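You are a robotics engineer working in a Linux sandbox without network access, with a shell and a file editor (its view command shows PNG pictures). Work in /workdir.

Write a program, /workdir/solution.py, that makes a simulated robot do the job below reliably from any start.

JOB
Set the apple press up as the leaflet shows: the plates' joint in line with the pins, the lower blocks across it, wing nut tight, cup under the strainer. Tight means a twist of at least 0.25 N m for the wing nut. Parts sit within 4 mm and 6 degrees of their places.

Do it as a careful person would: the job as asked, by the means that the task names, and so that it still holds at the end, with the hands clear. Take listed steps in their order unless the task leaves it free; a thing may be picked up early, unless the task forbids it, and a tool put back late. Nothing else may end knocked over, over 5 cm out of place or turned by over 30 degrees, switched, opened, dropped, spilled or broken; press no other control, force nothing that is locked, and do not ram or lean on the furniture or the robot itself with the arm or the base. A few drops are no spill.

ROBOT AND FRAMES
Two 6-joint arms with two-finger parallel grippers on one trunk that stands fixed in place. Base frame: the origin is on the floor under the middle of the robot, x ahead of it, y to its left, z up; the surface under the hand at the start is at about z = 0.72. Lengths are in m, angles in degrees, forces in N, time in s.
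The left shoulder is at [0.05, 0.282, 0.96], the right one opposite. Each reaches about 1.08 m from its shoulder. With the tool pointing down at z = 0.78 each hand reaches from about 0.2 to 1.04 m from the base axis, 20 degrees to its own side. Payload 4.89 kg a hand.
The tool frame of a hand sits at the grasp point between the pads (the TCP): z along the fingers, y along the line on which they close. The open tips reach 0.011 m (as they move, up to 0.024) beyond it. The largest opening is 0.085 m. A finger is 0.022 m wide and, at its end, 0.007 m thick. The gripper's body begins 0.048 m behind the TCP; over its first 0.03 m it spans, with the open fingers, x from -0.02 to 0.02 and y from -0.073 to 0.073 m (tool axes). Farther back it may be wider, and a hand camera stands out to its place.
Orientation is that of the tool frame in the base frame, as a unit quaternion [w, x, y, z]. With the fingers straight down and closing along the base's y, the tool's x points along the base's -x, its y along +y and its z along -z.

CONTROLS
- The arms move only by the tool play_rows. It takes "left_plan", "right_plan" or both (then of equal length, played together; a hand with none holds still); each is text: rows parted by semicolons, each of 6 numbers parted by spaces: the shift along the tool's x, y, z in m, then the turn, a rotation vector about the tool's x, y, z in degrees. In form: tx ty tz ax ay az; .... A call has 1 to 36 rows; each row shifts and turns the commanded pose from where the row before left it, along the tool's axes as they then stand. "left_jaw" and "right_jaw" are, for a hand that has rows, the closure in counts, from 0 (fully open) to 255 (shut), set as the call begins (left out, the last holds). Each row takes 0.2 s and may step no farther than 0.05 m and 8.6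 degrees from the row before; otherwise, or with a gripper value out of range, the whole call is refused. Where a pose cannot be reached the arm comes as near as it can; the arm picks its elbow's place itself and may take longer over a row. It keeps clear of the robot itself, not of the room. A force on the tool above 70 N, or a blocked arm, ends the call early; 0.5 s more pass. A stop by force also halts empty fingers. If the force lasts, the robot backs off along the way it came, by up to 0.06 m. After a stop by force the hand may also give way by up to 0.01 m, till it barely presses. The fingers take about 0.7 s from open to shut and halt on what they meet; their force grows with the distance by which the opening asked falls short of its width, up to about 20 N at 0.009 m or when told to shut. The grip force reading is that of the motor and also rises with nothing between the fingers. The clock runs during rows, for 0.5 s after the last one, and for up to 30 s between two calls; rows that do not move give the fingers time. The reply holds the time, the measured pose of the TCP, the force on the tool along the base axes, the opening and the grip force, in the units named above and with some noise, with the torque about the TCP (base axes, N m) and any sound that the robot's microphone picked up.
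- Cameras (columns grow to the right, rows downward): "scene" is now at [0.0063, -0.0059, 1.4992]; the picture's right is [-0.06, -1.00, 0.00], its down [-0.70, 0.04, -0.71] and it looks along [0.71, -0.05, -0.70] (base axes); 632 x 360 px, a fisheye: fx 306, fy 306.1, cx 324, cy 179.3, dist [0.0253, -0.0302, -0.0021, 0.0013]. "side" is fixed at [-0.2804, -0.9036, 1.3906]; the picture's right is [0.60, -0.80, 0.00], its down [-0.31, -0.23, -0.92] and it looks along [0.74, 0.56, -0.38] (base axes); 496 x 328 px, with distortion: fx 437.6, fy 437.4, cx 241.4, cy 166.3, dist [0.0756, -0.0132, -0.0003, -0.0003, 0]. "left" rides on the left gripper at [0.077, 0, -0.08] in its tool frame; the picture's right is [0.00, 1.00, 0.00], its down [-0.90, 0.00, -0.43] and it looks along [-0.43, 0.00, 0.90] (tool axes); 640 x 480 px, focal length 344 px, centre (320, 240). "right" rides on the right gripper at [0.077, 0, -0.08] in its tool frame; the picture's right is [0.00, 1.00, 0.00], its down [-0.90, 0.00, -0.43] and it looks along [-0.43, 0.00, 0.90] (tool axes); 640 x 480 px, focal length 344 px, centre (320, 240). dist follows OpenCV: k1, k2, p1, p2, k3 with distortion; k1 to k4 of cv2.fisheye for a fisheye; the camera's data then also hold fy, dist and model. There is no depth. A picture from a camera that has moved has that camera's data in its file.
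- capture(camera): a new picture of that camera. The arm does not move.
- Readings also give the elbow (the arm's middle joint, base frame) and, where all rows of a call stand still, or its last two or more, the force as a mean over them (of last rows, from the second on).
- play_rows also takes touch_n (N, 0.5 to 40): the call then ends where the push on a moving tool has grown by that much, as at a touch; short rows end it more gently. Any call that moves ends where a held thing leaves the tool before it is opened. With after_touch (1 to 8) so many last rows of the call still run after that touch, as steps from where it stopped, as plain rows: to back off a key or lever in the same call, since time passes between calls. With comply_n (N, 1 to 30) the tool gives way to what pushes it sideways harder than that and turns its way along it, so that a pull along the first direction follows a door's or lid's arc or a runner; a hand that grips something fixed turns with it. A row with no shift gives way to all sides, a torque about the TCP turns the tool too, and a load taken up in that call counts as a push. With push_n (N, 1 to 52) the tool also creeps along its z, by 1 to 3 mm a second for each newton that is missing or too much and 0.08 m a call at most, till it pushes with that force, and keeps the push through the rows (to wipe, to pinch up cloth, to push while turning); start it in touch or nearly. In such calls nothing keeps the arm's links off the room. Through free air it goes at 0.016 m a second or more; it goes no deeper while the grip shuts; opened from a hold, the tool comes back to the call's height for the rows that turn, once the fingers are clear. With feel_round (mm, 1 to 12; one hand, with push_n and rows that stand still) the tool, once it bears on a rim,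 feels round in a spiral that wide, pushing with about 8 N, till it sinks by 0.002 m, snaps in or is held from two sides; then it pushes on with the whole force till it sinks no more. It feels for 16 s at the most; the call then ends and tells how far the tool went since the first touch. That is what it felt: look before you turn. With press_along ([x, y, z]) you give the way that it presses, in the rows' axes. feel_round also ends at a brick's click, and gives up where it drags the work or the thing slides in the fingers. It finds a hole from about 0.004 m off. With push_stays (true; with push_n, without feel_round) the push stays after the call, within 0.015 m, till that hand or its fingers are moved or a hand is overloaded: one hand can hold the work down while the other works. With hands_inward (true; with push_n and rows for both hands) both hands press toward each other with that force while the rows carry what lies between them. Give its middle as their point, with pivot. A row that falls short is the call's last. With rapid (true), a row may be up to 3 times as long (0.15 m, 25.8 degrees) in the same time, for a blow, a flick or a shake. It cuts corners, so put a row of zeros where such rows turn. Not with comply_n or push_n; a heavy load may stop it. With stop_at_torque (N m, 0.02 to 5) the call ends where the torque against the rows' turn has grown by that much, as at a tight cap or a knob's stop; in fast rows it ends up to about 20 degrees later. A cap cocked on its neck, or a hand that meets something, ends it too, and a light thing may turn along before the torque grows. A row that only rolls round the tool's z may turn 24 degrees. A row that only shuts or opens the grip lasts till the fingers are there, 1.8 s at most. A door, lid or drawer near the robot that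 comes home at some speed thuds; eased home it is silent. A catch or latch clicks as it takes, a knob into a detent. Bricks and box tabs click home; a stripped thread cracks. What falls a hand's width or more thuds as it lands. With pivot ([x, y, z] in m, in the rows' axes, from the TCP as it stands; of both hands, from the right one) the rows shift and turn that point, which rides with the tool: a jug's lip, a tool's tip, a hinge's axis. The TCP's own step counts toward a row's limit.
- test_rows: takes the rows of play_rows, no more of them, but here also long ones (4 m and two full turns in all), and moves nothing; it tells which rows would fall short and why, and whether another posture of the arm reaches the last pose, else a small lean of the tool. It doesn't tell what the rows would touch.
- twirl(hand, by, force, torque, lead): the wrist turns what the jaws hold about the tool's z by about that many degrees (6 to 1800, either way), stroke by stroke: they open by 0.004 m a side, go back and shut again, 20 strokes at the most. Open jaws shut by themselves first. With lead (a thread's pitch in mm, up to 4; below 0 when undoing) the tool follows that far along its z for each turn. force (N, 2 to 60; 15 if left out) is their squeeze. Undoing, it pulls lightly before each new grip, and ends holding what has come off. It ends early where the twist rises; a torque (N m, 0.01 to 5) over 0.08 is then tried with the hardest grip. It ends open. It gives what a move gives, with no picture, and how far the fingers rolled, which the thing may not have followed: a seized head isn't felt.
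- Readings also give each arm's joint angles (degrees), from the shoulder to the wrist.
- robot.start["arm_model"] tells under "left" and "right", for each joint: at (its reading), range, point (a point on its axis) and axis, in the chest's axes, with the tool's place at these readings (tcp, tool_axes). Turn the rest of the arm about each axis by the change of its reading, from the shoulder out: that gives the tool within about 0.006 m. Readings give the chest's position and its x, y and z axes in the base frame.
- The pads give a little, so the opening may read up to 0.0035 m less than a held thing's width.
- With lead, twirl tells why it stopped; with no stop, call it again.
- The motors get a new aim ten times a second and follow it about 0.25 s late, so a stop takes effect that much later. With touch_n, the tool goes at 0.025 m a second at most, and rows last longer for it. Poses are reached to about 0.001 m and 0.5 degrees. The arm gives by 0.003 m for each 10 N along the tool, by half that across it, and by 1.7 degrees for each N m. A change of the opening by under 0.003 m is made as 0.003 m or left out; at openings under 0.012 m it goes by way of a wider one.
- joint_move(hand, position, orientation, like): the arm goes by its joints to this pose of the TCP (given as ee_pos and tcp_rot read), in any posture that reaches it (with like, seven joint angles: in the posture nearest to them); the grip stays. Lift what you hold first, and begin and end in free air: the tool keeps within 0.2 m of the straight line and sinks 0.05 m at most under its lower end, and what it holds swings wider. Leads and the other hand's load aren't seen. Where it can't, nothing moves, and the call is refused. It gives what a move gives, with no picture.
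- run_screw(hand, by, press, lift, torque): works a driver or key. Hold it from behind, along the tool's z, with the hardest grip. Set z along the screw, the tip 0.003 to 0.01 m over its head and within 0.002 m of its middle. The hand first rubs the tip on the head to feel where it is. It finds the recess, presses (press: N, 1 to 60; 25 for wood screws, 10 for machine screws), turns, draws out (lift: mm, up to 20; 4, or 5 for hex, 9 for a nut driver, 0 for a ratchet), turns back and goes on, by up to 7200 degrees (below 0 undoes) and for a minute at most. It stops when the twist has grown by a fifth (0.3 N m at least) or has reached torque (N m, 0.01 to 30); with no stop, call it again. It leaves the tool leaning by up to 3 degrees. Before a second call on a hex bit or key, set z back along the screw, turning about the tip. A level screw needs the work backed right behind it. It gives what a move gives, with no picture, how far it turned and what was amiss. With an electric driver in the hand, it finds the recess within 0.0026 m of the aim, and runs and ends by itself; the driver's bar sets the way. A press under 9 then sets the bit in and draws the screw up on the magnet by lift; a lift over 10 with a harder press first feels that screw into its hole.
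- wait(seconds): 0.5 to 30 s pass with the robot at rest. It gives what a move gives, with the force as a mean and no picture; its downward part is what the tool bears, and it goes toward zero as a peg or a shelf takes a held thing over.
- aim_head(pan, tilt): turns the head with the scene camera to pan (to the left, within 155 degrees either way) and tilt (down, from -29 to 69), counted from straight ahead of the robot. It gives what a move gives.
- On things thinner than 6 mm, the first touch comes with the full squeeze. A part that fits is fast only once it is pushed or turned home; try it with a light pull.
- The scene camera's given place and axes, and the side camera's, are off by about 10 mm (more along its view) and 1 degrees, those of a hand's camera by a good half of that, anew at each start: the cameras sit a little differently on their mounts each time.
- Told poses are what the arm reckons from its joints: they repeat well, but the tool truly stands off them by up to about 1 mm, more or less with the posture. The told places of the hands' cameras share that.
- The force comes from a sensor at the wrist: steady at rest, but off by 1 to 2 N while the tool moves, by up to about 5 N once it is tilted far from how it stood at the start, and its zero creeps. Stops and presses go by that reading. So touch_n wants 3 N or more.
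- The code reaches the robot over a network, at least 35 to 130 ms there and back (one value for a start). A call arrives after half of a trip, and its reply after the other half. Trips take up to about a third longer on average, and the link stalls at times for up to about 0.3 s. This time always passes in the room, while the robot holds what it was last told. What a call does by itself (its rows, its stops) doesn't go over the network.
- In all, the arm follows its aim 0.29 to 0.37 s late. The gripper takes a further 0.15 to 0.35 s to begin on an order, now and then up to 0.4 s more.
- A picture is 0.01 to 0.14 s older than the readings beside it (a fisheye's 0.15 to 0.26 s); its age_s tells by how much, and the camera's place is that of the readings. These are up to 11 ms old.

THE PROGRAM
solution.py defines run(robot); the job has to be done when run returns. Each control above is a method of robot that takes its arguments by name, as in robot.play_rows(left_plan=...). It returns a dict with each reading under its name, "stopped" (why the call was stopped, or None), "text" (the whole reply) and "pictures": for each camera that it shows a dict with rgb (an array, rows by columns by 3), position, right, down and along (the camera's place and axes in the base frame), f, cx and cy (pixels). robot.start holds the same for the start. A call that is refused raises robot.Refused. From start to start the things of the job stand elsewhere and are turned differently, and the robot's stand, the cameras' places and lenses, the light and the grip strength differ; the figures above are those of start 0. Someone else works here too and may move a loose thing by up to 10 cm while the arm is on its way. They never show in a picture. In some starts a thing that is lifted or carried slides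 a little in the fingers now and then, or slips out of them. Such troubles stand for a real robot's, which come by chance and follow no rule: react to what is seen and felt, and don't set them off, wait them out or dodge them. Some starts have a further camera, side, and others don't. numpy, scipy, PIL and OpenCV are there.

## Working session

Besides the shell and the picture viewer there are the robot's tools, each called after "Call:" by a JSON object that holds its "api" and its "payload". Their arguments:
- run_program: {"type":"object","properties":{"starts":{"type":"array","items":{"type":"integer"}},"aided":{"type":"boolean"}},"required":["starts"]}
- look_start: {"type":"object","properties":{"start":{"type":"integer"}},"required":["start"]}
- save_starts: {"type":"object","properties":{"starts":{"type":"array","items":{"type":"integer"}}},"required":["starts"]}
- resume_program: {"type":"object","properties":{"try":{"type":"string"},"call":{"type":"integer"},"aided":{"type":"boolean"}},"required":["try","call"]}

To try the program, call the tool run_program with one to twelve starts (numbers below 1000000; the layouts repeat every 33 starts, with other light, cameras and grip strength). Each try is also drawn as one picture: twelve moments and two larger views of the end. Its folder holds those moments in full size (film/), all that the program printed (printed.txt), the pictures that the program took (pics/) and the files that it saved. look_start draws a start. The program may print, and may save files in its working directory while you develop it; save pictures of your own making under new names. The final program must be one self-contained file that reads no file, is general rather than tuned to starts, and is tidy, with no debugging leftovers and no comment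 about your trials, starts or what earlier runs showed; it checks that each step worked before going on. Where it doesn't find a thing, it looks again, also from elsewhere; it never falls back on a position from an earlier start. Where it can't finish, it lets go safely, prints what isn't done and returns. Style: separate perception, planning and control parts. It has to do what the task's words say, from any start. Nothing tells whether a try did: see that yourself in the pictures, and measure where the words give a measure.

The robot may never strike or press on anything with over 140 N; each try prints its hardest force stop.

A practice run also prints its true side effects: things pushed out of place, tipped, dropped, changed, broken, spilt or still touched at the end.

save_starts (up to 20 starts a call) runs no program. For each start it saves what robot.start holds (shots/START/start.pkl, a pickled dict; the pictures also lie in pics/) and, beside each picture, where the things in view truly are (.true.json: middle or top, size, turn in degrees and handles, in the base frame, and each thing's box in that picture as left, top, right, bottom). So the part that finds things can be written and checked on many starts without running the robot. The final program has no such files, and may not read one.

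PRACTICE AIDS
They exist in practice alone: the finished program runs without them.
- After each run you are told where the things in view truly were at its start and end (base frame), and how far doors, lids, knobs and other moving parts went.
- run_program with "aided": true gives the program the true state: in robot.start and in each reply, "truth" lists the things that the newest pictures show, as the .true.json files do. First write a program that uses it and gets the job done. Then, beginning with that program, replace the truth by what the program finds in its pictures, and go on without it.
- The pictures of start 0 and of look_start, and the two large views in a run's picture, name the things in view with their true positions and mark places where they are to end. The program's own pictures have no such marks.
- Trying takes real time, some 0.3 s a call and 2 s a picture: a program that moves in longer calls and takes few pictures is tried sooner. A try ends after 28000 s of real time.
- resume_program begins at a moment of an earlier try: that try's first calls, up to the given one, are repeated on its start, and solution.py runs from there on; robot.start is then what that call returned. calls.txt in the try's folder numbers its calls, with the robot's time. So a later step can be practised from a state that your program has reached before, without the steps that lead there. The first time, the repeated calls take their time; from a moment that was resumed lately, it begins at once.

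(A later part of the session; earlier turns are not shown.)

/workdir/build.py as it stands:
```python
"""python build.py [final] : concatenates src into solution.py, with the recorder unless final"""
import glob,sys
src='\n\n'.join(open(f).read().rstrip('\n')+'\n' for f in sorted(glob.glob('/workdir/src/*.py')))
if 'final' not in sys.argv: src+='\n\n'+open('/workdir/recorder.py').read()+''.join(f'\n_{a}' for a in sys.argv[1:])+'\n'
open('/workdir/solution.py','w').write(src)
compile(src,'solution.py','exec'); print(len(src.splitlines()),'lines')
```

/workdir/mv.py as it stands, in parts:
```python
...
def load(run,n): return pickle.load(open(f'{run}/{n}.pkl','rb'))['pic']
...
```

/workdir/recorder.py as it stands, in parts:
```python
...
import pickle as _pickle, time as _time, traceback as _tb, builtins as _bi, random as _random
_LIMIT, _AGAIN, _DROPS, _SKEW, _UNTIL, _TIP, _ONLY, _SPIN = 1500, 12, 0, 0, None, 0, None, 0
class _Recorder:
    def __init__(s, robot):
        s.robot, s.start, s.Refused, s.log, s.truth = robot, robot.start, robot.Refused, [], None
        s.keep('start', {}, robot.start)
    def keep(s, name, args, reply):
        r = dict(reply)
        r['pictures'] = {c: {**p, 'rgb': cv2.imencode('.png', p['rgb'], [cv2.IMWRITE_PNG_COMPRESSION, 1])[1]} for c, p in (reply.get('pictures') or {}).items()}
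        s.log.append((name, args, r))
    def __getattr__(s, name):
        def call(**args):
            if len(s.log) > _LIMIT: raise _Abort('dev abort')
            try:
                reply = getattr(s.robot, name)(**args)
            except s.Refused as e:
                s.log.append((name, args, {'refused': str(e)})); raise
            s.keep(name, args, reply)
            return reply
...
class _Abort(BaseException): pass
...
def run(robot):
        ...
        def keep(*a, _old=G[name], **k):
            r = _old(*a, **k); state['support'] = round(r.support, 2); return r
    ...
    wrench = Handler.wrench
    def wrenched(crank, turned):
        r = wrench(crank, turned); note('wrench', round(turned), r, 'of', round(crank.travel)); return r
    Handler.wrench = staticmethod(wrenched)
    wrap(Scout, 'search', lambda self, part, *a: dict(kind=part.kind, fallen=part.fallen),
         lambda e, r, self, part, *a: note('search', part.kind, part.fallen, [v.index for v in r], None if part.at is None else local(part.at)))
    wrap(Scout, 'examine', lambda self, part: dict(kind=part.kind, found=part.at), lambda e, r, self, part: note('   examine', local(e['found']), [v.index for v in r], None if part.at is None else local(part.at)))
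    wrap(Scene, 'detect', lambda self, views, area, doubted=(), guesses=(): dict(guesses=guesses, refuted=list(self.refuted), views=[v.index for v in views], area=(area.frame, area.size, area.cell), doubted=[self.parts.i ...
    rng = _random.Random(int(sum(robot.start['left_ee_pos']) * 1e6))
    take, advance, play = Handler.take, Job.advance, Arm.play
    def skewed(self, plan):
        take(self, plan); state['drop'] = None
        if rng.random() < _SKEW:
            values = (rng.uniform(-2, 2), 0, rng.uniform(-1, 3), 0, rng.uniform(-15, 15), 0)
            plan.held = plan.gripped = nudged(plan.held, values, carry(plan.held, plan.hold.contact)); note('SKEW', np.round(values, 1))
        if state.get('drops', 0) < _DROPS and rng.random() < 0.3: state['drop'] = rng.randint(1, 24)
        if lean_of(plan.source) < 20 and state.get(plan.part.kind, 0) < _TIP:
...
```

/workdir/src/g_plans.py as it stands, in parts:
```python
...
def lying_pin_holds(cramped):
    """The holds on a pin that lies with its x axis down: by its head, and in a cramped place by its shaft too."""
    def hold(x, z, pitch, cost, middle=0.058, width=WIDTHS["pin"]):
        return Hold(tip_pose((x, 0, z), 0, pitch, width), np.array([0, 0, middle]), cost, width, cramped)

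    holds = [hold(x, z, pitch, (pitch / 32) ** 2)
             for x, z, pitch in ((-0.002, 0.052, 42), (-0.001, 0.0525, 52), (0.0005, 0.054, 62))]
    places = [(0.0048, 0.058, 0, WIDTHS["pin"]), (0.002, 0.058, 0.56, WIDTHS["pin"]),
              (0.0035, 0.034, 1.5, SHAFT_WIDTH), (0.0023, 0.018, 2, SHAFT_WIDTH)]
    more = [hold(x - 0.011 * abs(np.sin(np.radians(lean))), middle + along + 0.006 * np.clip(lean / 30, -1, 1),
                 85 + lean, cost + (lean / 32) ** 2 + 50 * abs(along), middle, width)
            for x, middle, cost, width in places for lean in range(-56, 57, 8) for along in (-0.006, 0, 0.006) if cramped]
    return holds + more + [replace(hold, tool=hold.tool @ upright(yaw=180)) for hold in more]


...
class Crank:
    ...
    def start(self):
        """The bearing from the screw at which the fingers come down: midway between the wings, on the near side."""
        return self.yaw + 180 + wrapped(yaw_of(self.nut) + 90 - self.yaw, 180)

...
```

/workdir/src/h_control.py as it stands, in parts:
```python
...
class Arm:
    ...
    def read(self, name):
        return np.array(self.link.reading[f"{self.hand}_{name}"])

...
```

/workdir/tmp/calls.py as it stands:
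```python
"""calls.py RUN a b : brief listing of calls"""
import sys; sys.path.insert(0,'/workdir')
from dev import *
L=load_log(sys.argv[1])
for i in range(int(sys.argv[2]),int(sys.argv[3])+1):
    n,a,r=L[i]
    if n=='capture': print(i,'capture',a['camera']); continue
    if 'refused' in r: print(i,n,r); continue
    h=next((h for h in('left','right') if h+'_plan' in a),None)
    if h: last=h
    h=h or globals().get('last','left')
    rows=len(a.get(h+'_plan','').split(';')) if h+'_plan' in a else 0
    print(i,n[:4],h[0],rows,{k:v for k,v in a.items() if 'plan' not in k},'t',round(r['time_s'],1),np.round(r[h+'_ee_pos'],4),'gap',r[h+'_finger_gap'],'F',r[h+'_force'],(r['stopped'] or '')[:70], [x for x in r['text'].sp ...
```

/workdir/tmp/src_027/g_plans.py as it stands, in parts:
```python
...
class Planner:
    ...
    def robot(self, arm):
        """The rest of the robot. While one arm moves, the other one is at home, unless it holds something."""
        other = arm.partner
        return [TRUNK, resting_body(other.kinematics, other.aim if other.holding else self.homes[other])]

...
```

```bash
cd /workdir; python - <<'E'
s=open('recorder.py').read()
s=s.replace("_TIP, _ONLY, _SPIN = 1500, 12, 0, 0, None, 0, None, 0","_TIP, _ONLY, _SPIN, _REPLAY = 1500, 12, 0, 0, None, 0, None, 0, None")
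s=s.replace("""        s.keep('start', {}, robot.start)
""","""        s.old = _pickle.load(open(f'/workdir/runs/{_REPLAY[0]}/log.pkl', 'rb'))[:_REPLAY[1] + 1] if _REPLAY else []
        if s.old: s.start = s.thaw(s.old[0][2])
        s.keep('start', {}, s.start)
    def thaw(s, r): return {**r, 'pictures': {c: {**p, 'rgb': cv2.imdecode(p['rgb'], 1)} for c, p in r['pictures'].items()}}
""")
s=s.replace("""            try:
                reply = getattr(s.robot, name)(**args)
""","""            if len(s.log) < len(s.old):
                n, a, r = s.old[len(s.log)]; assert n == name, (len(s.log), n, name); s.log.append((n, a, r)); return s.thaw(r)
            try:
                reply = getattr(s.robot, name)(**args)
""")
s=s.replace("int(sum(robot.start['left_ee_pos'])","int(sum(rec.start['left_ee_pos'])")
open('recorder.py','w').write(s)
E
python build.py "REPLAY=('036_start84',97)" UNTIL=1
```

```text
2777 lines
```

Call:
{"api": "resume_program", "payload": {"try": "036_start84", "call": 97}}

```text
start 84: the program ran to its end; ended at 1306 s after 332 calls; force stops 0; side effects: none; picture: runs/037_start84/film.png
truly, at the start (base frame, m): basket pin middle [0.652, 0.268, 0.757], turned -73.0 degrees; basket pin middle [0.698, 0.282, 0.757], turned -73.0 degrees; half plate middle [0.628, 0.031, 0.736], turned 81.0 degrees; half plate middle [1.043, 0.103, 0.736], turned -102.0 degrees; oak block middle [0.843, -0.439, 0.731], turned 25.0 degrees; oak block middle [0.76, -0.559, 0.731], turned -48.0 degrees; oak block middle [0.939, -0.472, 0.731], turned 109.0 degrees; oak block middle [0.674, -0.374, 0.731], turned -97.0 degrees; iron pressure disc middle [0.776, 0.135, 0.729], turned 33.0 degrees; brass washer middle [0.631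, -0.286, 0.724], turned 53.0 degrees; little strainer middle [0.828, -0.314, 0.73], turned 6.0 degrees; green enamel cup middle [0.922, -0.319, 0.744], turned 3.0 degrees; wing nut middle [0.75, -0.642, 0.735], turned -1.0 degrees; pin holder middle [0.675, 0.275, 0.737], turned 17.0 degrees
truly, at the end (base frame, m): basket pin middle [0.837, 0.031, 0.858], turned -156.0 degrees; basket pin middle [0.837, -0.141, 0.858], turned 50.0 degrees; half plate middle [0.628, 0.031, 0.736], turned 81.0 degrees; half plate middle [1.043, 0.103, 0.736], turned -102.0 degrees; oak block middle [0.843, -0.439, 0.731], turned 25.0 degrees; oak block middle [0.76, -0.559, 0.731], turned -48.0 degrees; oak block middle [0.939, -0.472, 0.731], turned 109.0 degrees; oak block middle [0.674, -0.374, 0.731], turned -97.0 degrees; iron pressure disc middle [0.776, 0.135, 0.729], turned 33.0 degrees; brass washer middle [0.631, -0.286, 0.724], turned 53.0 degrees; little strainer middle [0.828, -0.314, 0.73], turned 6.0 degrees; green enamel cup middle [0.922, -0.319, 0.744], turned 3.0 degrees; wing nut middle [0.75, -0.642, 0.735], turned -1.0 degrees; leaflet middle [1.155, -0.291, 0.853], turned -80.0 degrees
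[97] Trying again: the part has slipped out of the fingers.
[125] Trying again: the part has slipped out of the fingers.
[167] Trying again: the part has slipped out of the fingers.
[207] Trying again: the pin was not in the fingers.
[229] Trying again: the pin was not in the fingers.
ABORT
```

```bash
cd /workdir; sed -n 11,80p runs/037_start84/debug.txt | cut -c1-200; python tmp/calls.py 037_start84 114 126 | cut -c1-260;  python tmp/calls.py 037_start84 158 168 | cut -c1-260; python tmp/calls.py 037_start84 200 208 | cut -c1-260
```

```text
[94] let go 0.0 [-163. -111.  145.] [-166.   45.   29.]
[97] Trying again: the part has slipped out of the fingers.
[110]    anchor [ 0.7 -0.3 -0.6] [ 0.  -0.1 -0.1]
[113]    anchor [0.4 1.1 0.5] [ 0.2 -0.   0. ]
[113]    examine [-115.  -45.   12.] [-10.  85.  11.] [110, 113] [-116.  -48.   14.] [-10.  85.  11.]
[113] search pin True [102, 105, 110, 113] [-116.  -48.   14.] [-10.  85.  11.]
[113] plan left the pin on a free spot 7.3 lean 109 cramped [-116.  -48.   14.] [-10.  85.  11.]
[122] let go 0.0 [-134.  -58.   60.] [-18. 155.   4.]
[125] Trying again: the part has slipped out of the fingers.
[131] search plate False [128, 131] [ -82. -177.   -0.] [  0.   0. 172.]
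[152]    anchor [ 0.9 -0.3 -0.6] [ 0.  -0.1 -0.1]
[155]    anchor [0.5 0.9 0.4] [0.3 0.  0. ]
[155]    examine [-118.  -49.   12.] [-14.  83.  12.] [152, 155] [-120.  -48.   14.] [-10.  85.  11.]
[155] search pin True [134, 137, 140, 143, 146, 149, 152, 155] [-120.  -48.   14.] [-10.  85.  11.]
[155] plan left the pin on a free spot 7.25 lean 101 cramped [-120.  -48.   14.] [-10.  85.  11.]
[164] let go 0.0 [-132.  -56.   57.] [-19. 163.   3.]
[167] Trying again: the part has slipped out of the fingers.
[173] search plate False [170, 173] [ -82. -177.    0.] [  0.  -0. 172.]
[194]    anchor [ 0.8 -0.4 -0.5] [ 0.  -0.1 -0.1]
[197]    anchor [0.5 1.1 0.4] [0.2 0.  0.1]
[197]    examine [-120.  -49.   14.] [-9. 85. 10.] [194, 197] [-120.  -47.   14.] [-7. 85.  8.]
[197] search pin True [176, 179, 182, 185, 188, 191, 194, 197] [-120.  -47.   14.] [-7. 85.  8.]
[197] plan left the pin on a free spot 7.16 lean 101 cramped [-120.  -47.   14.] [-7. 85.  8.]
[207] Trying again: the pin was not in the fingers.
[216]    anchor [ 0.8 -0.5 -0.4] [ 0.  -0.  -0.1]
[219]    anchor [0.5 1.  0.2] [0.2 0.  0.1]
[219]    examine [-121.  -50.   14.] [-2. 85.  2.] [216, 219] [-120.  -49.   14.] [-2. 85.  2.]
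[219] search pin True [210, 213, 216, 219] [-120.  -49.   14.] [-2. 85.  2.]
[219] plan left the pin on a free spot 7.55 lean 109 cramped [-120.  -49.   14.] [-2. 85.  2.]
[229] Trying again: the pin was not in the fingers.
[282] search pin True [232, 235, 238, 241, 244, 247, 250, 253, 256, 259, 262, 267, 272, 275, 279, 282] None
[335] search pin True [287, 290, 293, 296, 299, 302, 305, 308, 311, 314, 317, 321, 324, 328, 331, 335] None
[360]    anchor [ 0.8 -0.1 -0.6] [ 0.  -0.1 -0.1]
[363]    anchor [0.5 1.1 0.4] [0.3 0.  0.1]
[363]    examine [-122.  -47.   11.] [-14.  82.  17.] [360, 363] [-125.  -47.   12.] [-13.  82.  15.]
[363] search pin True [342, 345, 348, 351, 354, 357, 360, 363] [-125.  -47.   12.] [-13.  82.  15.]
[363] plan left the pin on a free spot 7.21 lean 101 cramped [-125.  -47.   12.] [-13.  82.  15.]
[377]    held 1 False 0.71 [-0.6 -0.   1.3] [-0.1  0.3  0. ]
[384]    lower the pin on a free spot True [ 0.1  0.4 -1.2]
[388]    sits 0.79 [-0.5  1.2 -3.3] [ 1.2 -0.1 -0.1] miss 0.84
[388] let go 0.0127 [  87. -203.   80.] [-83. 143.  12.]
[399] search plate False [394, 399] [ -82. -177.    0.] [  0.  -0. 171.]
[399] plan right the pin by the spout 3.3 lean 42  [  79. -208.    3.] [-41.  78.  45.]
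[412]    held 1 True 0.85 [ 2.1 -1.9 -0.7] [-1.7 -0.8 -0. ]
[415]    anchor [0.5 0.3 0.5] [ 0.  -0.1 -0.1]
[418]    held 2 False 0.8 [ 1.2 -1.9 -0.5] [-1.7 -0.5 -0. ]
[425]    lower the pin by the spout True [ 0.7 -0.1 -0.5]
[429]    sits 0.78 [-0.1  0.2 -1.4] [-0.1 -0.  -0. ] miss 0.29
[429] wall 1012 cpu 376
114 play l 20 {'left_jaw': 215} t 350.1 [0.7843 0.0848 0.8447] gap 0.0132 F [0.6, 0.2, -0.2]  []
115 wait l 0 {'seconds': 0.5} t 351.1 [0.7842 0.0847 0.8448] gap 0.0132 F [0.0, 0.1, -0.1]  []
116 capture left
117 play l 1 {} t 356.6 [0.7873 0.0701 0.8155] gap 0.0132 F [0.8, 0.0, -0.6]  []
118 wait l 0 {'seconds': 0.5} t 357.7 [0.787  0.0706 0.8153] gap 0.0132 F [0.9, 0.4, -0.1]  []
119 play l 1 {} t 358.6 [0.7881 0.0696 0.8091] gap 0.0132 F [0.5, 0.6, -0.5]  []
120 play l 14 {'touch_n': 5.0} t 362.2 [0.7929 0.0485 0.7618] gap 0.0132 F [0.6, 0.4, -0.5]  []
121 play l 3 {'left_jaw': 255} t 364.1 [0.7929 0.0485 0.7623] gap 0.0053 F [0.8, 0.1, 1.1]  []
122 play l 6 {} t 365.4 [0.7796 0.0785 0.7805] gap 0.0 F [0.8, 0.5, -0.5] stopped in row 3 (left hand): the held thing left the tool; the comman []
123 wait l 0 {'seconds': 0.5} t 366.4 [0.7795 0.0785 0.7803] gap 0.0 F [1.1, 0.5, -0.8]  []
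124 play l 2 {'left_jaw': 234} t 368.0 [0.7795 0.0785 0.7803] gap 0.008 F [1.5, 0.3, -0.8]  []
125 play l 7 {'touch_n': 8} t 371.2 [0.7791 0.0785 0.841 ] gap 0.008 F [0.6, -0.2, 0.0]  []
126 play l 22 {'left_jaw': 0} t 376.7 [0.631  0.1109 1.0405] gap 0.0848 F [1.4, 0.8, -0.4]  []
158 capture left
159 play l 1 {} t 487.5 [0.7894 0.065  0.8176] gap 0.0132 F [0.9, 0.3, -0.9]  []
160 wait l 0 {'seconds': 0.5} t 488.6 [0.7892 0.0647 0.8174] gap 0.0132 F [0.9, 0.7, 0.1]  []
161 play l 1 {} t 489.7 [0.7903 0.0639 0.811 ] gap 0.0132 F [0.9, 0.4, -0.5]  []
162 play l 14 {'touch_n': 5.0} t 493.2 [0.7942 0.0503 0.7611] gap 0.0132 F [0.9, 0.2, -0.5]  []
163 play l 3 {'left_jaw': 255} t 495.0 [0.7942 0.0503 0.7614] gap 0.0047 F [1.3, 0.0, 0.4]  []
164 play l 6 {} t 496.1 [0.7822 0.0767 0.7775] gap 0.0 F [0.8, 0.0, -0.6] stopped in row 3 (left hand): the held thing left the tool; the comman []
165 wait l 0 {'seconds': 0.5} t 497.1 [0.7822 0.077  0.7774] gap 0.0 F [1.0, 0.1, -0.7]  []
166 play l 2 {'left_jaw': 234} t 498.7 [0.7822 0.077  0.7774] gap 0.008 F [0.8, 0.2, -0.7]  []
167 play l 7 {'touch_n': 8} t 501.9 [0.7821 0.0769 0.8404] gap 0.008 F [0.6, 0.1, -1.0]  []
168 play l 21 {'left_jaw': 0} t 508.2 [0.6308 0.1113 1.0411] gap 0.0848 F [1.3, 0.7, -0.7]  []
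200 capture left
201 play l 1 {} t 624.1 [0.7908 0.0724 0.8176] gap 0.0132 F [0.4, 0.4, -0.3]  []
202 wait l 0 {'seconds': 0.5} t 625.2 [0.7905 0.0724 0.8172] gap 0.0132 F [0.5, 1.0, -0.8]  []
203 play l 1 {} t 626.1 [0.7906 0.0696 0.8108] gap 0.0132 F [0.4, 0.3, -0.4]  []
204 play l 13 {'touch_n': 5.0} t 629.5 [0.7927 0.0556 0.7611] gap 0.0132 F [0.6, 0.0, -0.9]  []
205 play l 3 {'left_jaw': 255} t 631.4 [0.7933 0.0562 0.7626] gap 0.0 F [0.3, 2.1, 2.9]  []
206 play l 2 {'left_jaw': 215} t 633.4 [0.7932 0.0562 0.7619] gap 0.0127 F [0.4, 0.5, -0.6]  []
207 play l 5 {} t 635.1 [0.7886 0.0804 0.848 ] gap 0.0127 F [0.4, 0.1, -0.9]  []
208 play l 13 {'left_jaw': 0} t 639.8 [0.63   0.0419 1.1103] gap 0.0848 F [0.4, 0.1, -0.6]  []
```

```bash
cd /workdir; cat src/e_scene.py
```

```text
# =============================================================================
# Perception: what is where
# =============================================================================

TABLE_HEIGHT = 0.72
WORK_LOW, WORK_HIGH = np.array([-0.57, -0.35]), np.array([0.67, 0.42])  # the table top, in the press's frame
PRESS_SCORE, LEAFLET_SCORE = 0.38, 0.36  # the least scores at which they count as found
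SLIDES = [(0, 0, 0), (0, -5, 0), (4, 0, 0), (-4, 0, 0), (0, 0, 5), (0, 0, -5), (0, 0, 14), (0, 0, -14)]  # mm, mm, degrees
SWINGS = [(0, 0, sense * angle) for angle in range(24, 80, 11) for sense in (1, -1)]  # only two views tell these apart
LEANS = [(0, 0, 0), (5, 12, 0), (5, -12, 0), (5, 0, 12), (5, 0, -12)]  # mm up, degrees, degrees
LEDGES = [(0.011, 0.24), (0.145, 0.08), (0.159, 0.08), (0.1645, 0.09), (0.181, 0.06),
          (0.203, 0.06), (0.221, 0.04)]  # the heights at which a thing may lie on the press, and how far from the screw
HEAPS = (0.014, 0.022, 0.034)  # the heights at which it may lie on other parts


def nudged(at, values, centre):
    """A pose, shifted by millimetres and turned about a point by degrees."""
    return pose(centre + np.asarray(values[:3]) / 1000, values[3:6]) @ pose(-centre) @ at


@cache
def pattern_of(kind, rest=None):
    if kind == "press":
        return Pattern([(PRESS, np.eye(4))], ["red", "stave"], 0.26, 0.006, 0.03, edge_share=0)
    if kind == "leaflet":
        return Pattern(leaflet_bodies(np.eye(4)), ["print"], 0.27, 0.008, 0.015, edge_share=0, surround=1.05)
    return Pattern([(SHAPES[kind], rest.at)], [rest.paint], 0.09, 0.002, 0.008)


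def find_press(views, near=None):
    """The score and rough pose of the press: anywhere before the robot, or near a pose."""
    if near is None:
        area, yaws = Area(upright(z=TABLE_HEIGHT), (0, -1.1), (1.4, 1.1), 0.006), np.arange(0, 360, 10)
    else:
        area, yaws = Area.around(near, 0.3, 0.006), np.arange(-10, 11, 2)
    return Mosaic(views, area).sweep(pattern_of("press"), yaws, 1, 0.1)[0]


def find_leaflet(views, press):
    """The score and pose of the leaflet, which stands behind the press."""
    mosaic = Mosaic(views, Area(press, (-0.7, -0.1), (0.8, 0.6), 0.008), [(PRESS, press)])
    return mosaic.sweep(pattern_of("leaflet"), np.arange(-40, 41, 3), 1, 0.1)[0]


def best_shift(view, bodies, context, shifts):
    """Of some shifts of bodies along the camera's axes, the one that lays their outlines best on the picture's edges."""
    image, camera = view.image, view.camera
    traces = [Trace(view, image, camera, body, [*bodies, *context], 1) for body in bodies]
    points = np.vstack([carry(inverse(camera) @ at, trace.points) for trace, (_, at) in zip(traces, bodies)])
    angles = 2 * np.radians(bearing(np.vstack([trace.normals for trace in traces])))
    edges = cv2.GaussianBlur(np.dstack(oriented_edges(image, 0.02)), (0, 0), 1.3)
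    scores = [(sample(edges, view.pixels(points + some[:, None])) * np.c_[np.cos(angles), np.sin(angles)]).sum((1, 2))
              for some in np.array_split(shifts, len(shifts) // 4000 + 1)]
    return shifts[np.concatenate(scores).argmax()]


def pads_of(view):
    return [(PAD, at) for at in finger_poses(view.tool, view.gap)]


def calibrate_by_pads(view):
    """Finds the place of a hand's camera on its mount from its own finger pads."""
    toward = unit(carry(inverse(CAMERA_IN_TOOL), (0, 0, 0)))
    steps = lattice(np.arange(-0.013, 0.0131, 0.0007), np.arange(-0.013, 0.0131, 0.0007), np.arange(-0.024, 0.033, 0.0015))
    view.lens.mount = np.eye(4)
    shift = best_shift(view, pads_of(view), view.fingers(), steps @ np.array([(1, 0, 0), (0, 1, 0), toward]))
    fit = fit_edges([view], lambda values, view: (view.told @ mount_pose(values), pads_of(view)),
                    [*(-1000 * shift), 0, 0, 0], [2, 2, 2, 0.4, 0.4, 0.4], [5, 3, 2])
    view.lens.mount = mount_pose(fit.values)
    return fit


def calibrate_by_press(views, press):
    """Fits the mount of a hand's camera together with the press. Returns the pose of the press and the fit."""
    lens = views[0].lens

    def placed(values):
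        return nudged(press, [*values[6:9], 0, 0, values[9]], press[:3, 3])

    def stage(values, view):
        return view.told @ mount_pose(values), [(PRESS, placed(values)), *pads_of(view)]

    start = [*(1000 * lens.mount[:3, 3]), *turn_of(lens.mount), 0, 0, 0, 0]
    fit = fit_edges(views, stage, start, [1.5, 1.5, 1.5, 0.6, 0.6, 0.6, 8, 8, 3, 3], [14, 8, 4, 2.5])
    lens.mount = mount_pose(fit.values)
    return placed(fit.values), fit


def anchor(view, press, context):
    """Takes out of a view what its arm misreckons in that posture, as far as the press shows it."""
    eye = view.camera[:3, 3]
    fit = fit_edges([view], lambda values, view: (nudged(view.camera, values, eye), [(PRESS, press)]),
                    np.zeros(6), (1, 1, 1, 0.15, 0.15, 0.15), [5, 2.5], context)
    view.lens = replace(view.lens, drift=nudged(view.lens.drift, fit.values, eye))
    return view


def colour_match(view, body, context, first=0):
    """How well a view agrees with the paint of a body's first solid, and how large a share of that paint it shows."""
    shape, at = body
    if shape is SHAPES["cup"] and lean_of(at) > 45:
        first = 1
    corners = view.pixels(carry(inverse(view.camera) @ at, corners_of(shape[first:])))
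    pixels = lattice(*np.linspace(corners.min(0), corners.max(0), 28).T)
    eye, rays = view.camera[:3, 3], view.rays(pixels, view.camera)
    depth, paint = cast(eye, rays, [body])
    shown = (depth < cast(eye, rays, [*context, *view.fingers()])[0]) & ((pixels > 0) & (pixels < view.size - 1)).all(1)
    painted = paint == PAINT_NAMES.index(shape[first].paint)
    if (shown & painted).sum() < 4:
        return 0.0, 0.0
    colours = sample(view.image, pixels[shown & painted][None])
    return float(cue(shape[first].paint, colours).mean()), float(shown[painted].mean())


def accent_shows(views, kind, at, context):
    """Whether the knob of a plate or the shaft of a lying pin has its colour, which tells them from wood and pulp."""
    if kind != "plate" and (kind != "pin" or lean_of(at) < 45):
        return True
    matches = [colour_match(view, (SHAPES[kind], at), context, 1) for view in views]
    return np.mean([match for match, share in matches if share > 0.5] or 0) > 0.45


@dataclass
class Sighting:
    at: np.ndarray
    support: float
    colour: float
    bonus: float = 0.0  # for being where it was expected
    moved: bool = False  # it has slid in the fingers

    @property
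    def score(self):
        return self.support * self.colour ** 0.5 + self.bonus


def views_of(views, body, context, count=3, share=0.4):
    """The nearest few views that show a good part of a body."""
    middle = carry(body[1], middle_of(body[0]))
    ahead = [view for view in views if unit(carry(inverse(view.camera), middle))[2] > 0.6]
    ahead.sort(key=lambda view: length(view.camera[:3, 3] - middle))
    return list(itertools.islice((view for view in ahead if colour_match(view, body, context)[1] > share), count))


def sight(views, kind, at, context, spread, spans, frame=np.eye(4), centre=None):
    """Fits a thing near a pose. spread is in millimetres and degrees, along the axes of a frame."""
    shape, local = SHAPES[kind], inverse(frame) @ at
    centre = carry(local, middle_of(shape) if centre is None else centre)
    fit = fit_edges(views, lambda values, view: (view.camera, [(shape, frame @ nudged(local, values, centre))]),
                    np.zeros(6), spread, spans, context)
    at = frame @ nudged(local, fit.values, centre)
    colour = max(colour_match(view, (shape, at), context)[0] for view in views)
    return Sighting(at, fit.support if fit.points >= 12 else 0.0, colour)


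def sight_held(views, kind, held, contact, context):
    """Fits a part in the fingers, between which it may have slid or swung. The first view is the holding hand's."""
    at, across = views[0].tool @ held, views[0].tool[:3, 1]
    ahead = unit(np.cross(across, at[:3, 2]))
    frame = pose(rotation=np.c_[ahead, across, np.cross(ahead, across)])
    swivel, alone = 3 if kind == "plate" else 0.4, len(views) == 1
    context = context if alone else [*context, *views[0].fingers()]
    starts = [frame @ nudged(inverse(frame) @ at, (x, 0, z, 0, swing, 0), carry(inverse(frame) @ at, contact))
              for x, z, swing in SLIDES + ([] if alone else SWINGS)]
    slid = max((sight(views, kind, start, context, (4, 0.3, 4, 0.5, 6, swivel), [16, 9, 5, 2.5], frame, contact)
                for start in starts), key=lambda seen: seen.support)
    give = (0.7, 0.25, 1, 0.3, 0.6, swivel) if alone else (1.5, 0.3, 1.5, 0.5, 3, swivel)
    firm = sight(views, kind, at, context, give, [7, 4, 2.5], frame, contact)
    margin = 0.12 if alone and kind not in ("plate", "block") else 0.03
    return replace(slid, moved=True) if slid.support > firm.support + margin else firm


def sight_resting(views, kind, at, context, may_lean=False):
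    """Fits a part that rests near a pose."""
    shifts = lattice(*[np.arange(-0.009, 0.0091, 0.001)] * 2, [0])
    axes = views[0].camera[:3, :3]
    shift = axes @ best_shift(views[0], [(SHAPES[kind], at)], [*context, *views[0].fingers()], shifts @ axes)
    level = max((sight(views, kind, start, context, (6, 6, 0.4, 0.2, 0.2, 8), [9, 5, 2.5])
                 for start in [at, shifted(at, *shift)][:1 + (length(shift) > 0.002)]), key=lambda seen: seen.support)
    if not may_lean:
        return level
    centre = carry(level.at, middle_of(SHAPES[kind]))
    leaning = max((sight(views, kind, nudged(level.at, (0, 0, *lean, 0), centre), context, (4, 4, 5, 8, 8, 6), [14, 8, 4, 2.5])
                   for lean in LEANS), key=lambda seen: seen.support)
    sightlines = unit(np.array([view.camera[:3, 3] for view in views]) - centre)
    margin = 0.22 if (sightlines @ sightlines.T).min() > 0.9 else 0.06
    return leaning if leaning.support > level.support + margin else level


def sight_threaded(views, kind, at, context):
    """Fits a part that a hole or the screw keeps upright and in line: all that can be amiss is its height."""
    return max((sight(views, kind, shifted(at, z=rise), context, (0.8, 0.8, 4, 0.3, 0.3, 6), [9, 5, 2.5])
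                for rise in (0, 0.006, 0.012, 0.02)), key=lambda seen: seen.score)


def overlap(a, b):
    """Whether two bodies take up the same room."""
    def inner_points(shape, at):
        return carry(at, np.vstack([0.7 * corners_of([solid]) + 0.3 * middle_of([solid]) for solid in shape]))
    return min(distance_to(a, inner_points(*b)).min(), distance_to(b, inner_points(*a)).min()) < -0.0005


@dataclass(eq=False)
class Part:
    kind: str
    at: np.ndarray = None  # None while its place is not known, or a hand holds it
    last: np.ndarray = None  # the point at which it was last known to be
    seat: object = None
    fell_from: np.ndarray = None  # where it left a hand; since then it may lie on anything, and any way up
    searches: int = 0  # how often it has been looked for since it was lost
    steady: bool = False  # a search has found it just where it had been lost

    @property
    def body(self):
        return SHAPES[self.kind], self.at

    @property
    def fallen(self):
        return self.fell_from is not None

    def distance(self, at):
        """How far a pose is from where the part was last known to be."""
        return 9.0 if self.last is None else length(self.last - at[:3, 3])

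    def lose(self, place=None):
        """Forgets the pose of the part; with a place, it has fallen from there."""
        self.last, self.fell_from = (self.at[:3, 3], self.fell_from) if place is None else (place, place)
        self.at, self.seat, self.searches = None, None, 0


class Scene:
    """What is known of the press, the leaflet and the parts."""

    GOOD, SURE = 0.33, 0.45  # the least scores for a part on the bare table, and anywhere else
    PLAIN = 0.65  # a part that shows so well in its old place is not searched for

    def __init__(self, press):
        self.press, self.leaflet = press, None
        self.parts = [Part(kind) for kind, count in COUNTS.items() for _ in range(count)]
        self.refuted = []  # the kinds and poses of parts that a hand did not find where they seemed to be

    @property
    def floor(self):
        return self.press[2, 3]

    def fixtures(self):
        return [(PRESS, self.press), *([] if self.leaflet is None else leaflet_bodies(self.leaflet)[:1])]

    def bodies(self, but=None):
        return self.fixtures() + [part.body for part in self.parts if part.at is not None and part is not but]

    def loose(self, kind=None):
        return [part for part in self.parts if part.at is not None and part.seat is None and kind in (None, part.kind)]

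    def missing(self, kind=None):
        return [part for part in self.parts if part.at is None and kind in (None, part.kind)]

    def in_view(self, views, point, reach):
        """The loose parts near a point that some views ought to show."""
        return [part for part in self.loose() if length(part.at[:2, 3] - point[:2]) < reach
                and views_of(views, part.body, self.bodies(part), share=0.55)]

    def inland(self, at):
        """How far a pose is within the edge of the table."""
        level = carry(inverse(self.press), at[:3, 3])[:2]
        return np.minimum(level - WORK_LOW, WORK_HIGH - level).min()

    def whole_table(self):
        return Area(self.press, WORK_LOW, WORK_HIGH, 0.002)

    def table_around(self, point, reach):
        return Area.around(upright(*point[:2], self.floor), reach, 0.002)

    def rests(self, kind):
        """The ways in which a missing part of a kind may rest."""
        fallen = any(part.fallen for part in self.missing(kind))
        return [UPRIGHT[kind], *(OVERTURNED.get(kind, []) if fallen else [])]

    def seeds(self, mosaic, kind, rests):
        """The poses at which a mosaic may show a kind of part."""
        return [at @ rest.at for rest in rests
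                for score, at in mosaic.sweep(pattern_of(kind, rest), np.arange(0, max(rest.period, 1), 12),
                                              len(self.missing(kind)) + 3, 0.02) if score > 0.15]

    def seeds_aloft(self, views, part):
        """The poses at which some views may show a fallen part lying on the press, or on other parts."""
        kind, (*place, top), seeds = part.kind, part.fell_from, []
        ledges = [(shifted(self.press, z=height), reach) for height, reach in LEDGES]
        ledges += [(upright(*place, self.floor + height), 0.16) for height in HEAPS]
        for frame, reach in ledges:
            if frame[2, 3] < top + 0.01 and length(frame[:2, 3] - place) < reach + 0.2:
                above = [solid for solid in PRESS if self.floor + solid.high > frame[2, 3] + 0.03]
                mosaic = Mosaic(views, Area.around(frame, reach, 0.002), [(above, self.press), *self.fixtures()[1:]])
                seeds += self.seeds(mosaic, kind, OVERTURNED[kind] if kind == "pin" else self.rests(kind))
        return [at for at in seeds if -0.005 < self.air_under(kind, at) < 0.008]

    def detect(self, views, area, doubted=(), guesses=()):
        """Searches an area of the table for the missing parts, and for some whose places are in doubt.

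        guesses are further kinds and poses to try.
        """
        hints = []
        for part in doubted:
            context = self.bodies(part)
            seen = self.sight(views, part.kind, part.at, context)
            if seen.score > self.PLAIN and apart(seen.at, part.at) < 0.004 and not part.fallen:
                part.at = seen.at
            else:
                hints.append((part.kind, part.at))
                part.lose()
        mosaic = Mosaic(views, area, self.fixtures())
        for kind in filter(self.missing, COUNTS):
            seeds = self.seeds(mosaic, kind, self.rests(kind)) + [at for name, at in guesses if name == kind]
            self.adopt(kind, views, seeds, [at for name, at in hints if name == kind])

    def top_blocks(self):
        """The seated blocks that could be knocked aside: the topmost, until the nut is on."""
        blocks = [part for part in self.parts if part.seat and part.kind == "block"]
        if any(part.seat and part.kind == "nut" for part in self.parts):
            return []
        return [part for part in blocks if all(other.at[2, 3] < part.at[2, 3] + 0.005 for other in blocks)]

    def astray(self, views, part):
        """Whether some views that ought to show a seated part show it off its seat, or not at all."""
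        context = self.bodies(part)
        if showing := views_of(views, part.body, context, share=0.35):
            seen = sight_resting(showing, part.kind, part.at, context)
            return seen.score < self.GOOD or part.seat.miss(self.press, seen.at) > 0.9
        return False

    def on_screw(self):
        """The parts that the screw goes through, the topmost first."""
        parts = [part for part in self.parts if part.kind in ("disc", "washer") and part.at is not None]
        return sorted((part for part in parts if apart(part.at, self.press) < 0.006), key=lambda part: -part.at[2, 3])

    def air_under(self, kind, at):
        """How far a part at a pose is from touching anything; below 0 if it reaches into something."""
        points = carry(at, outline_of(SHAPES[kind]))
        return min(points[:, 2].min() - self.floor, *(distance_to(body, points).min() for body in self.bodies()))

    def taken(self, kind, at):
        """Whether a pose reaches into another part. Standing pins do so with their holder."""
        return any(overlap((SHAPES[kind], at), part.body) for part in self.parts if part.at is not None
                   and ({kind, part.kind} != {"pin", "holder"} or max(lean_of(at), lean_of(part.at)) > 20))

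    def believable(self, views, kind, seen):
        if seen.score < self.GOOD or self.inland(seen.at) < -0.02 or self.taken(kind, seen.at):
            return False
        showing, air = views_of(views, (SHAPES[kind], seen.at), self.bodies()), self.air_under(kind, seen.at)
        if not showing or not accent_shows(showing, kind, seen.at, self.bodies()):
            return False
        if any(length(seen.at[2, :3] - rest.at[2, :3]) < 0.02 and seen.at[2, 3] - rest.at[2, 3] < self.floor + 0.005
               for rest in self.rests(kind)):
            return distance_to((BOARD, self.press), carry(seen.at, outline_of(SHAPES[kind])) + (0, 0, 0.004)).min() > -0.003
        return seen.score > self.SURE and -0.003 < air < 0.0045

    def oddity(self, kind, at):
        """How much less likely a pose is for a missing part: overturned, high up, or far from where it fell."""
        ran = [length(part.fell_from[:2] - at[:2, 3]) if part.fallen else 0 for part in self.missing(kind)]
        return 0.05 * (lean_of(at) > 45) + 0.1 * (at[2, 3] > self.floor + 0.08) + 0.5 * min(ran)

    def settled(self, kind, at):
        """The pose into which a part would sink on what lies under it."""
        centre = carry(at, middle_of(SHAPES[kind]))
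        points = carry(at, outline_of(SHAPES[kind]))
        low = [([solid for solid in shape if place[2, 3] + solid.high < points[:, 2].min() + 0.024], place)
               for shape, place in self.bodies() if lean_of(place) < 90]
        depths = np.fmax(top_of(low, points)[0], self.floor) - points[:, 2]
        slopes = lattice(*[np.linspace(-0.45, 0.45, 37)] * 2)
        rises = (depths - slopes @ (points - centre)[:, :2].T).max(1)
        best = (rises + 0.004 * np.linalg.norm(slopes, axis=1)).argmin()
        x, y = np.degrees(np.arctan(slopes[best]))
        return nudged(at, (0, 0, 1000 * rises[best], y, -x, 0), centre)

    def spun(self, kind, sightings):
        """Poses all round for a round part on its side, whose patch of colour does not tell which way it points."""
        if kind not in ("cup", "strainer") or not sightings:
            return []
        x, y, _ = carry(max(sightings, key=lambda seen: seen.score).at, middle_of(SHAPES[kind]))
        return [upright(x, y, self.floor, yaw) @ OVERTURNED[kind][0].at for yaw in range(0, 360, 24)]

    @staticmethod
    def sight(views, kind, at, context, may_lean=False):
        """Fits a resting part in the best of some views."""
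        showing = views_of(views, (SHAPES[kind], at), context)
        return sight_resting(showing, kind, at, context, may_lean) if showing else Sighting(at, 0.0, 0.0)

    def adopt(self, kind, views, seeds, hints=()):
        """Takes the seeds that fit best for the missing parts of a kind. Hints are earlier poses: glare cannot refute them."""
        context = self.bodies()
        sightings = [self.sight(views, kind, at, context) for at in hints]
        for seen, at in zip(sightings, hints):
            if apart(seen.at, at) < 0.004:
                seen.colour, seen.bonus = max(seen.colour, 0.8), 0.1
        fallen = any(part.fallen for part in self.missing(kind))
        sightings += [self.sight(views, kind, at, context) for at in seeds if fallen or not self.taken(kind, at)]
        if fallen:
            sightings += [self.sight(views, kind, at, context) for at in self.spun(kind, sightings)]
            best = sorted(sightings, key=lambda seen: self.oddity(kind, seen.at) - seen.score)[:8]
            sightings += [self.sight(views, kind, self.settled(kind, seen.at), context, k < 4) for k, seen in enumerate(best)]
        for seen in sightings:
            seen.bonus -= 0.08 * sum(name == kind and apart(at, seen.at) < 0.012 for name, at in self.refuted)
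        for seen in sorted(sightings, key=lambda seen: self.oddity(kind, seen.at) - seen.score):
            if self.missing(kind) and self.believable(views, kind, seen):
                part = min(self.missing(kind), key=lambda part: part.distance(seen.at))
                part.at, part.steady = seen.at, part.searches > 0 and part.distance(seen.at) < 0.003
```

```bash
cd /workdir; sed -i 's/(0.0035, 0.034, 1.5, SHAFT_WIDTH), (0.0023, 0.018, 2, SHAFT_WIDTH)/(0.0046, 0.034, 1.5, SHAFT_WIDTH), (0.0033, 0.018, 2.5, SHAFT_WIDTH)/' src/g_plans.py; export OMP_NUM_THREADS=1 OPENBLAS_NUM_THREADS=1; python tmp/c2.py | sed -n 16,23p | cut -c1-300; timeout 500 python tmp/cover.py plate,block,washer,nut,strainer,cup 16 0.06 0.2
```

```text
1.5893981456756592
left 7.909559676129265 0.0065 the pin on a free spot [-0.02865728  0.06386517  0.04      ] [[-0.823 -0.24   0.515 -0.096]
 [-0.203  0.971  0.127 -0.043]
 [-0.53  -0.    -0.848  0.039]
 [ 0.     0.     0.     1.   ]]
30 [(0.0065, 2.8, np.float64(0.034)), (0.0065, 3.4, np.float64(0.034)), (0.0065, 3.1, np.float64(0.034)), (0.0065, 4.0, np.float64(0.034)), (0.0065, 3.8, np.float64(0.034)), (0.0065, 4.0, np.float64(0.034)), (0.0065, 3.0, np.float64(0.018)), (0.0065, 3.4, np.float64(0.018)), (0.0065, 3.1, np.float64
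left 37 1535 4.280002934099342
right 0 1811 inf
plate {'direct': 8, 'staged': 4, 'drag': 0, 'none': 4}
block {'direct': 10, 'staged': 0, 'drag': 3, 'none': 3}
washer {'direct': 14, 'staged': 0, 'drag': 0, 'none': 2}
nut {'direct': 5, 'staged': 4, 'drag': 6, 'none': 1}
strainer {'direct': 7, 'staged': 5, 'drag': 3, 'none': 1}
cup {'direct': 7, 'staged': 4, 'drag': 3, 'none': 2}
```

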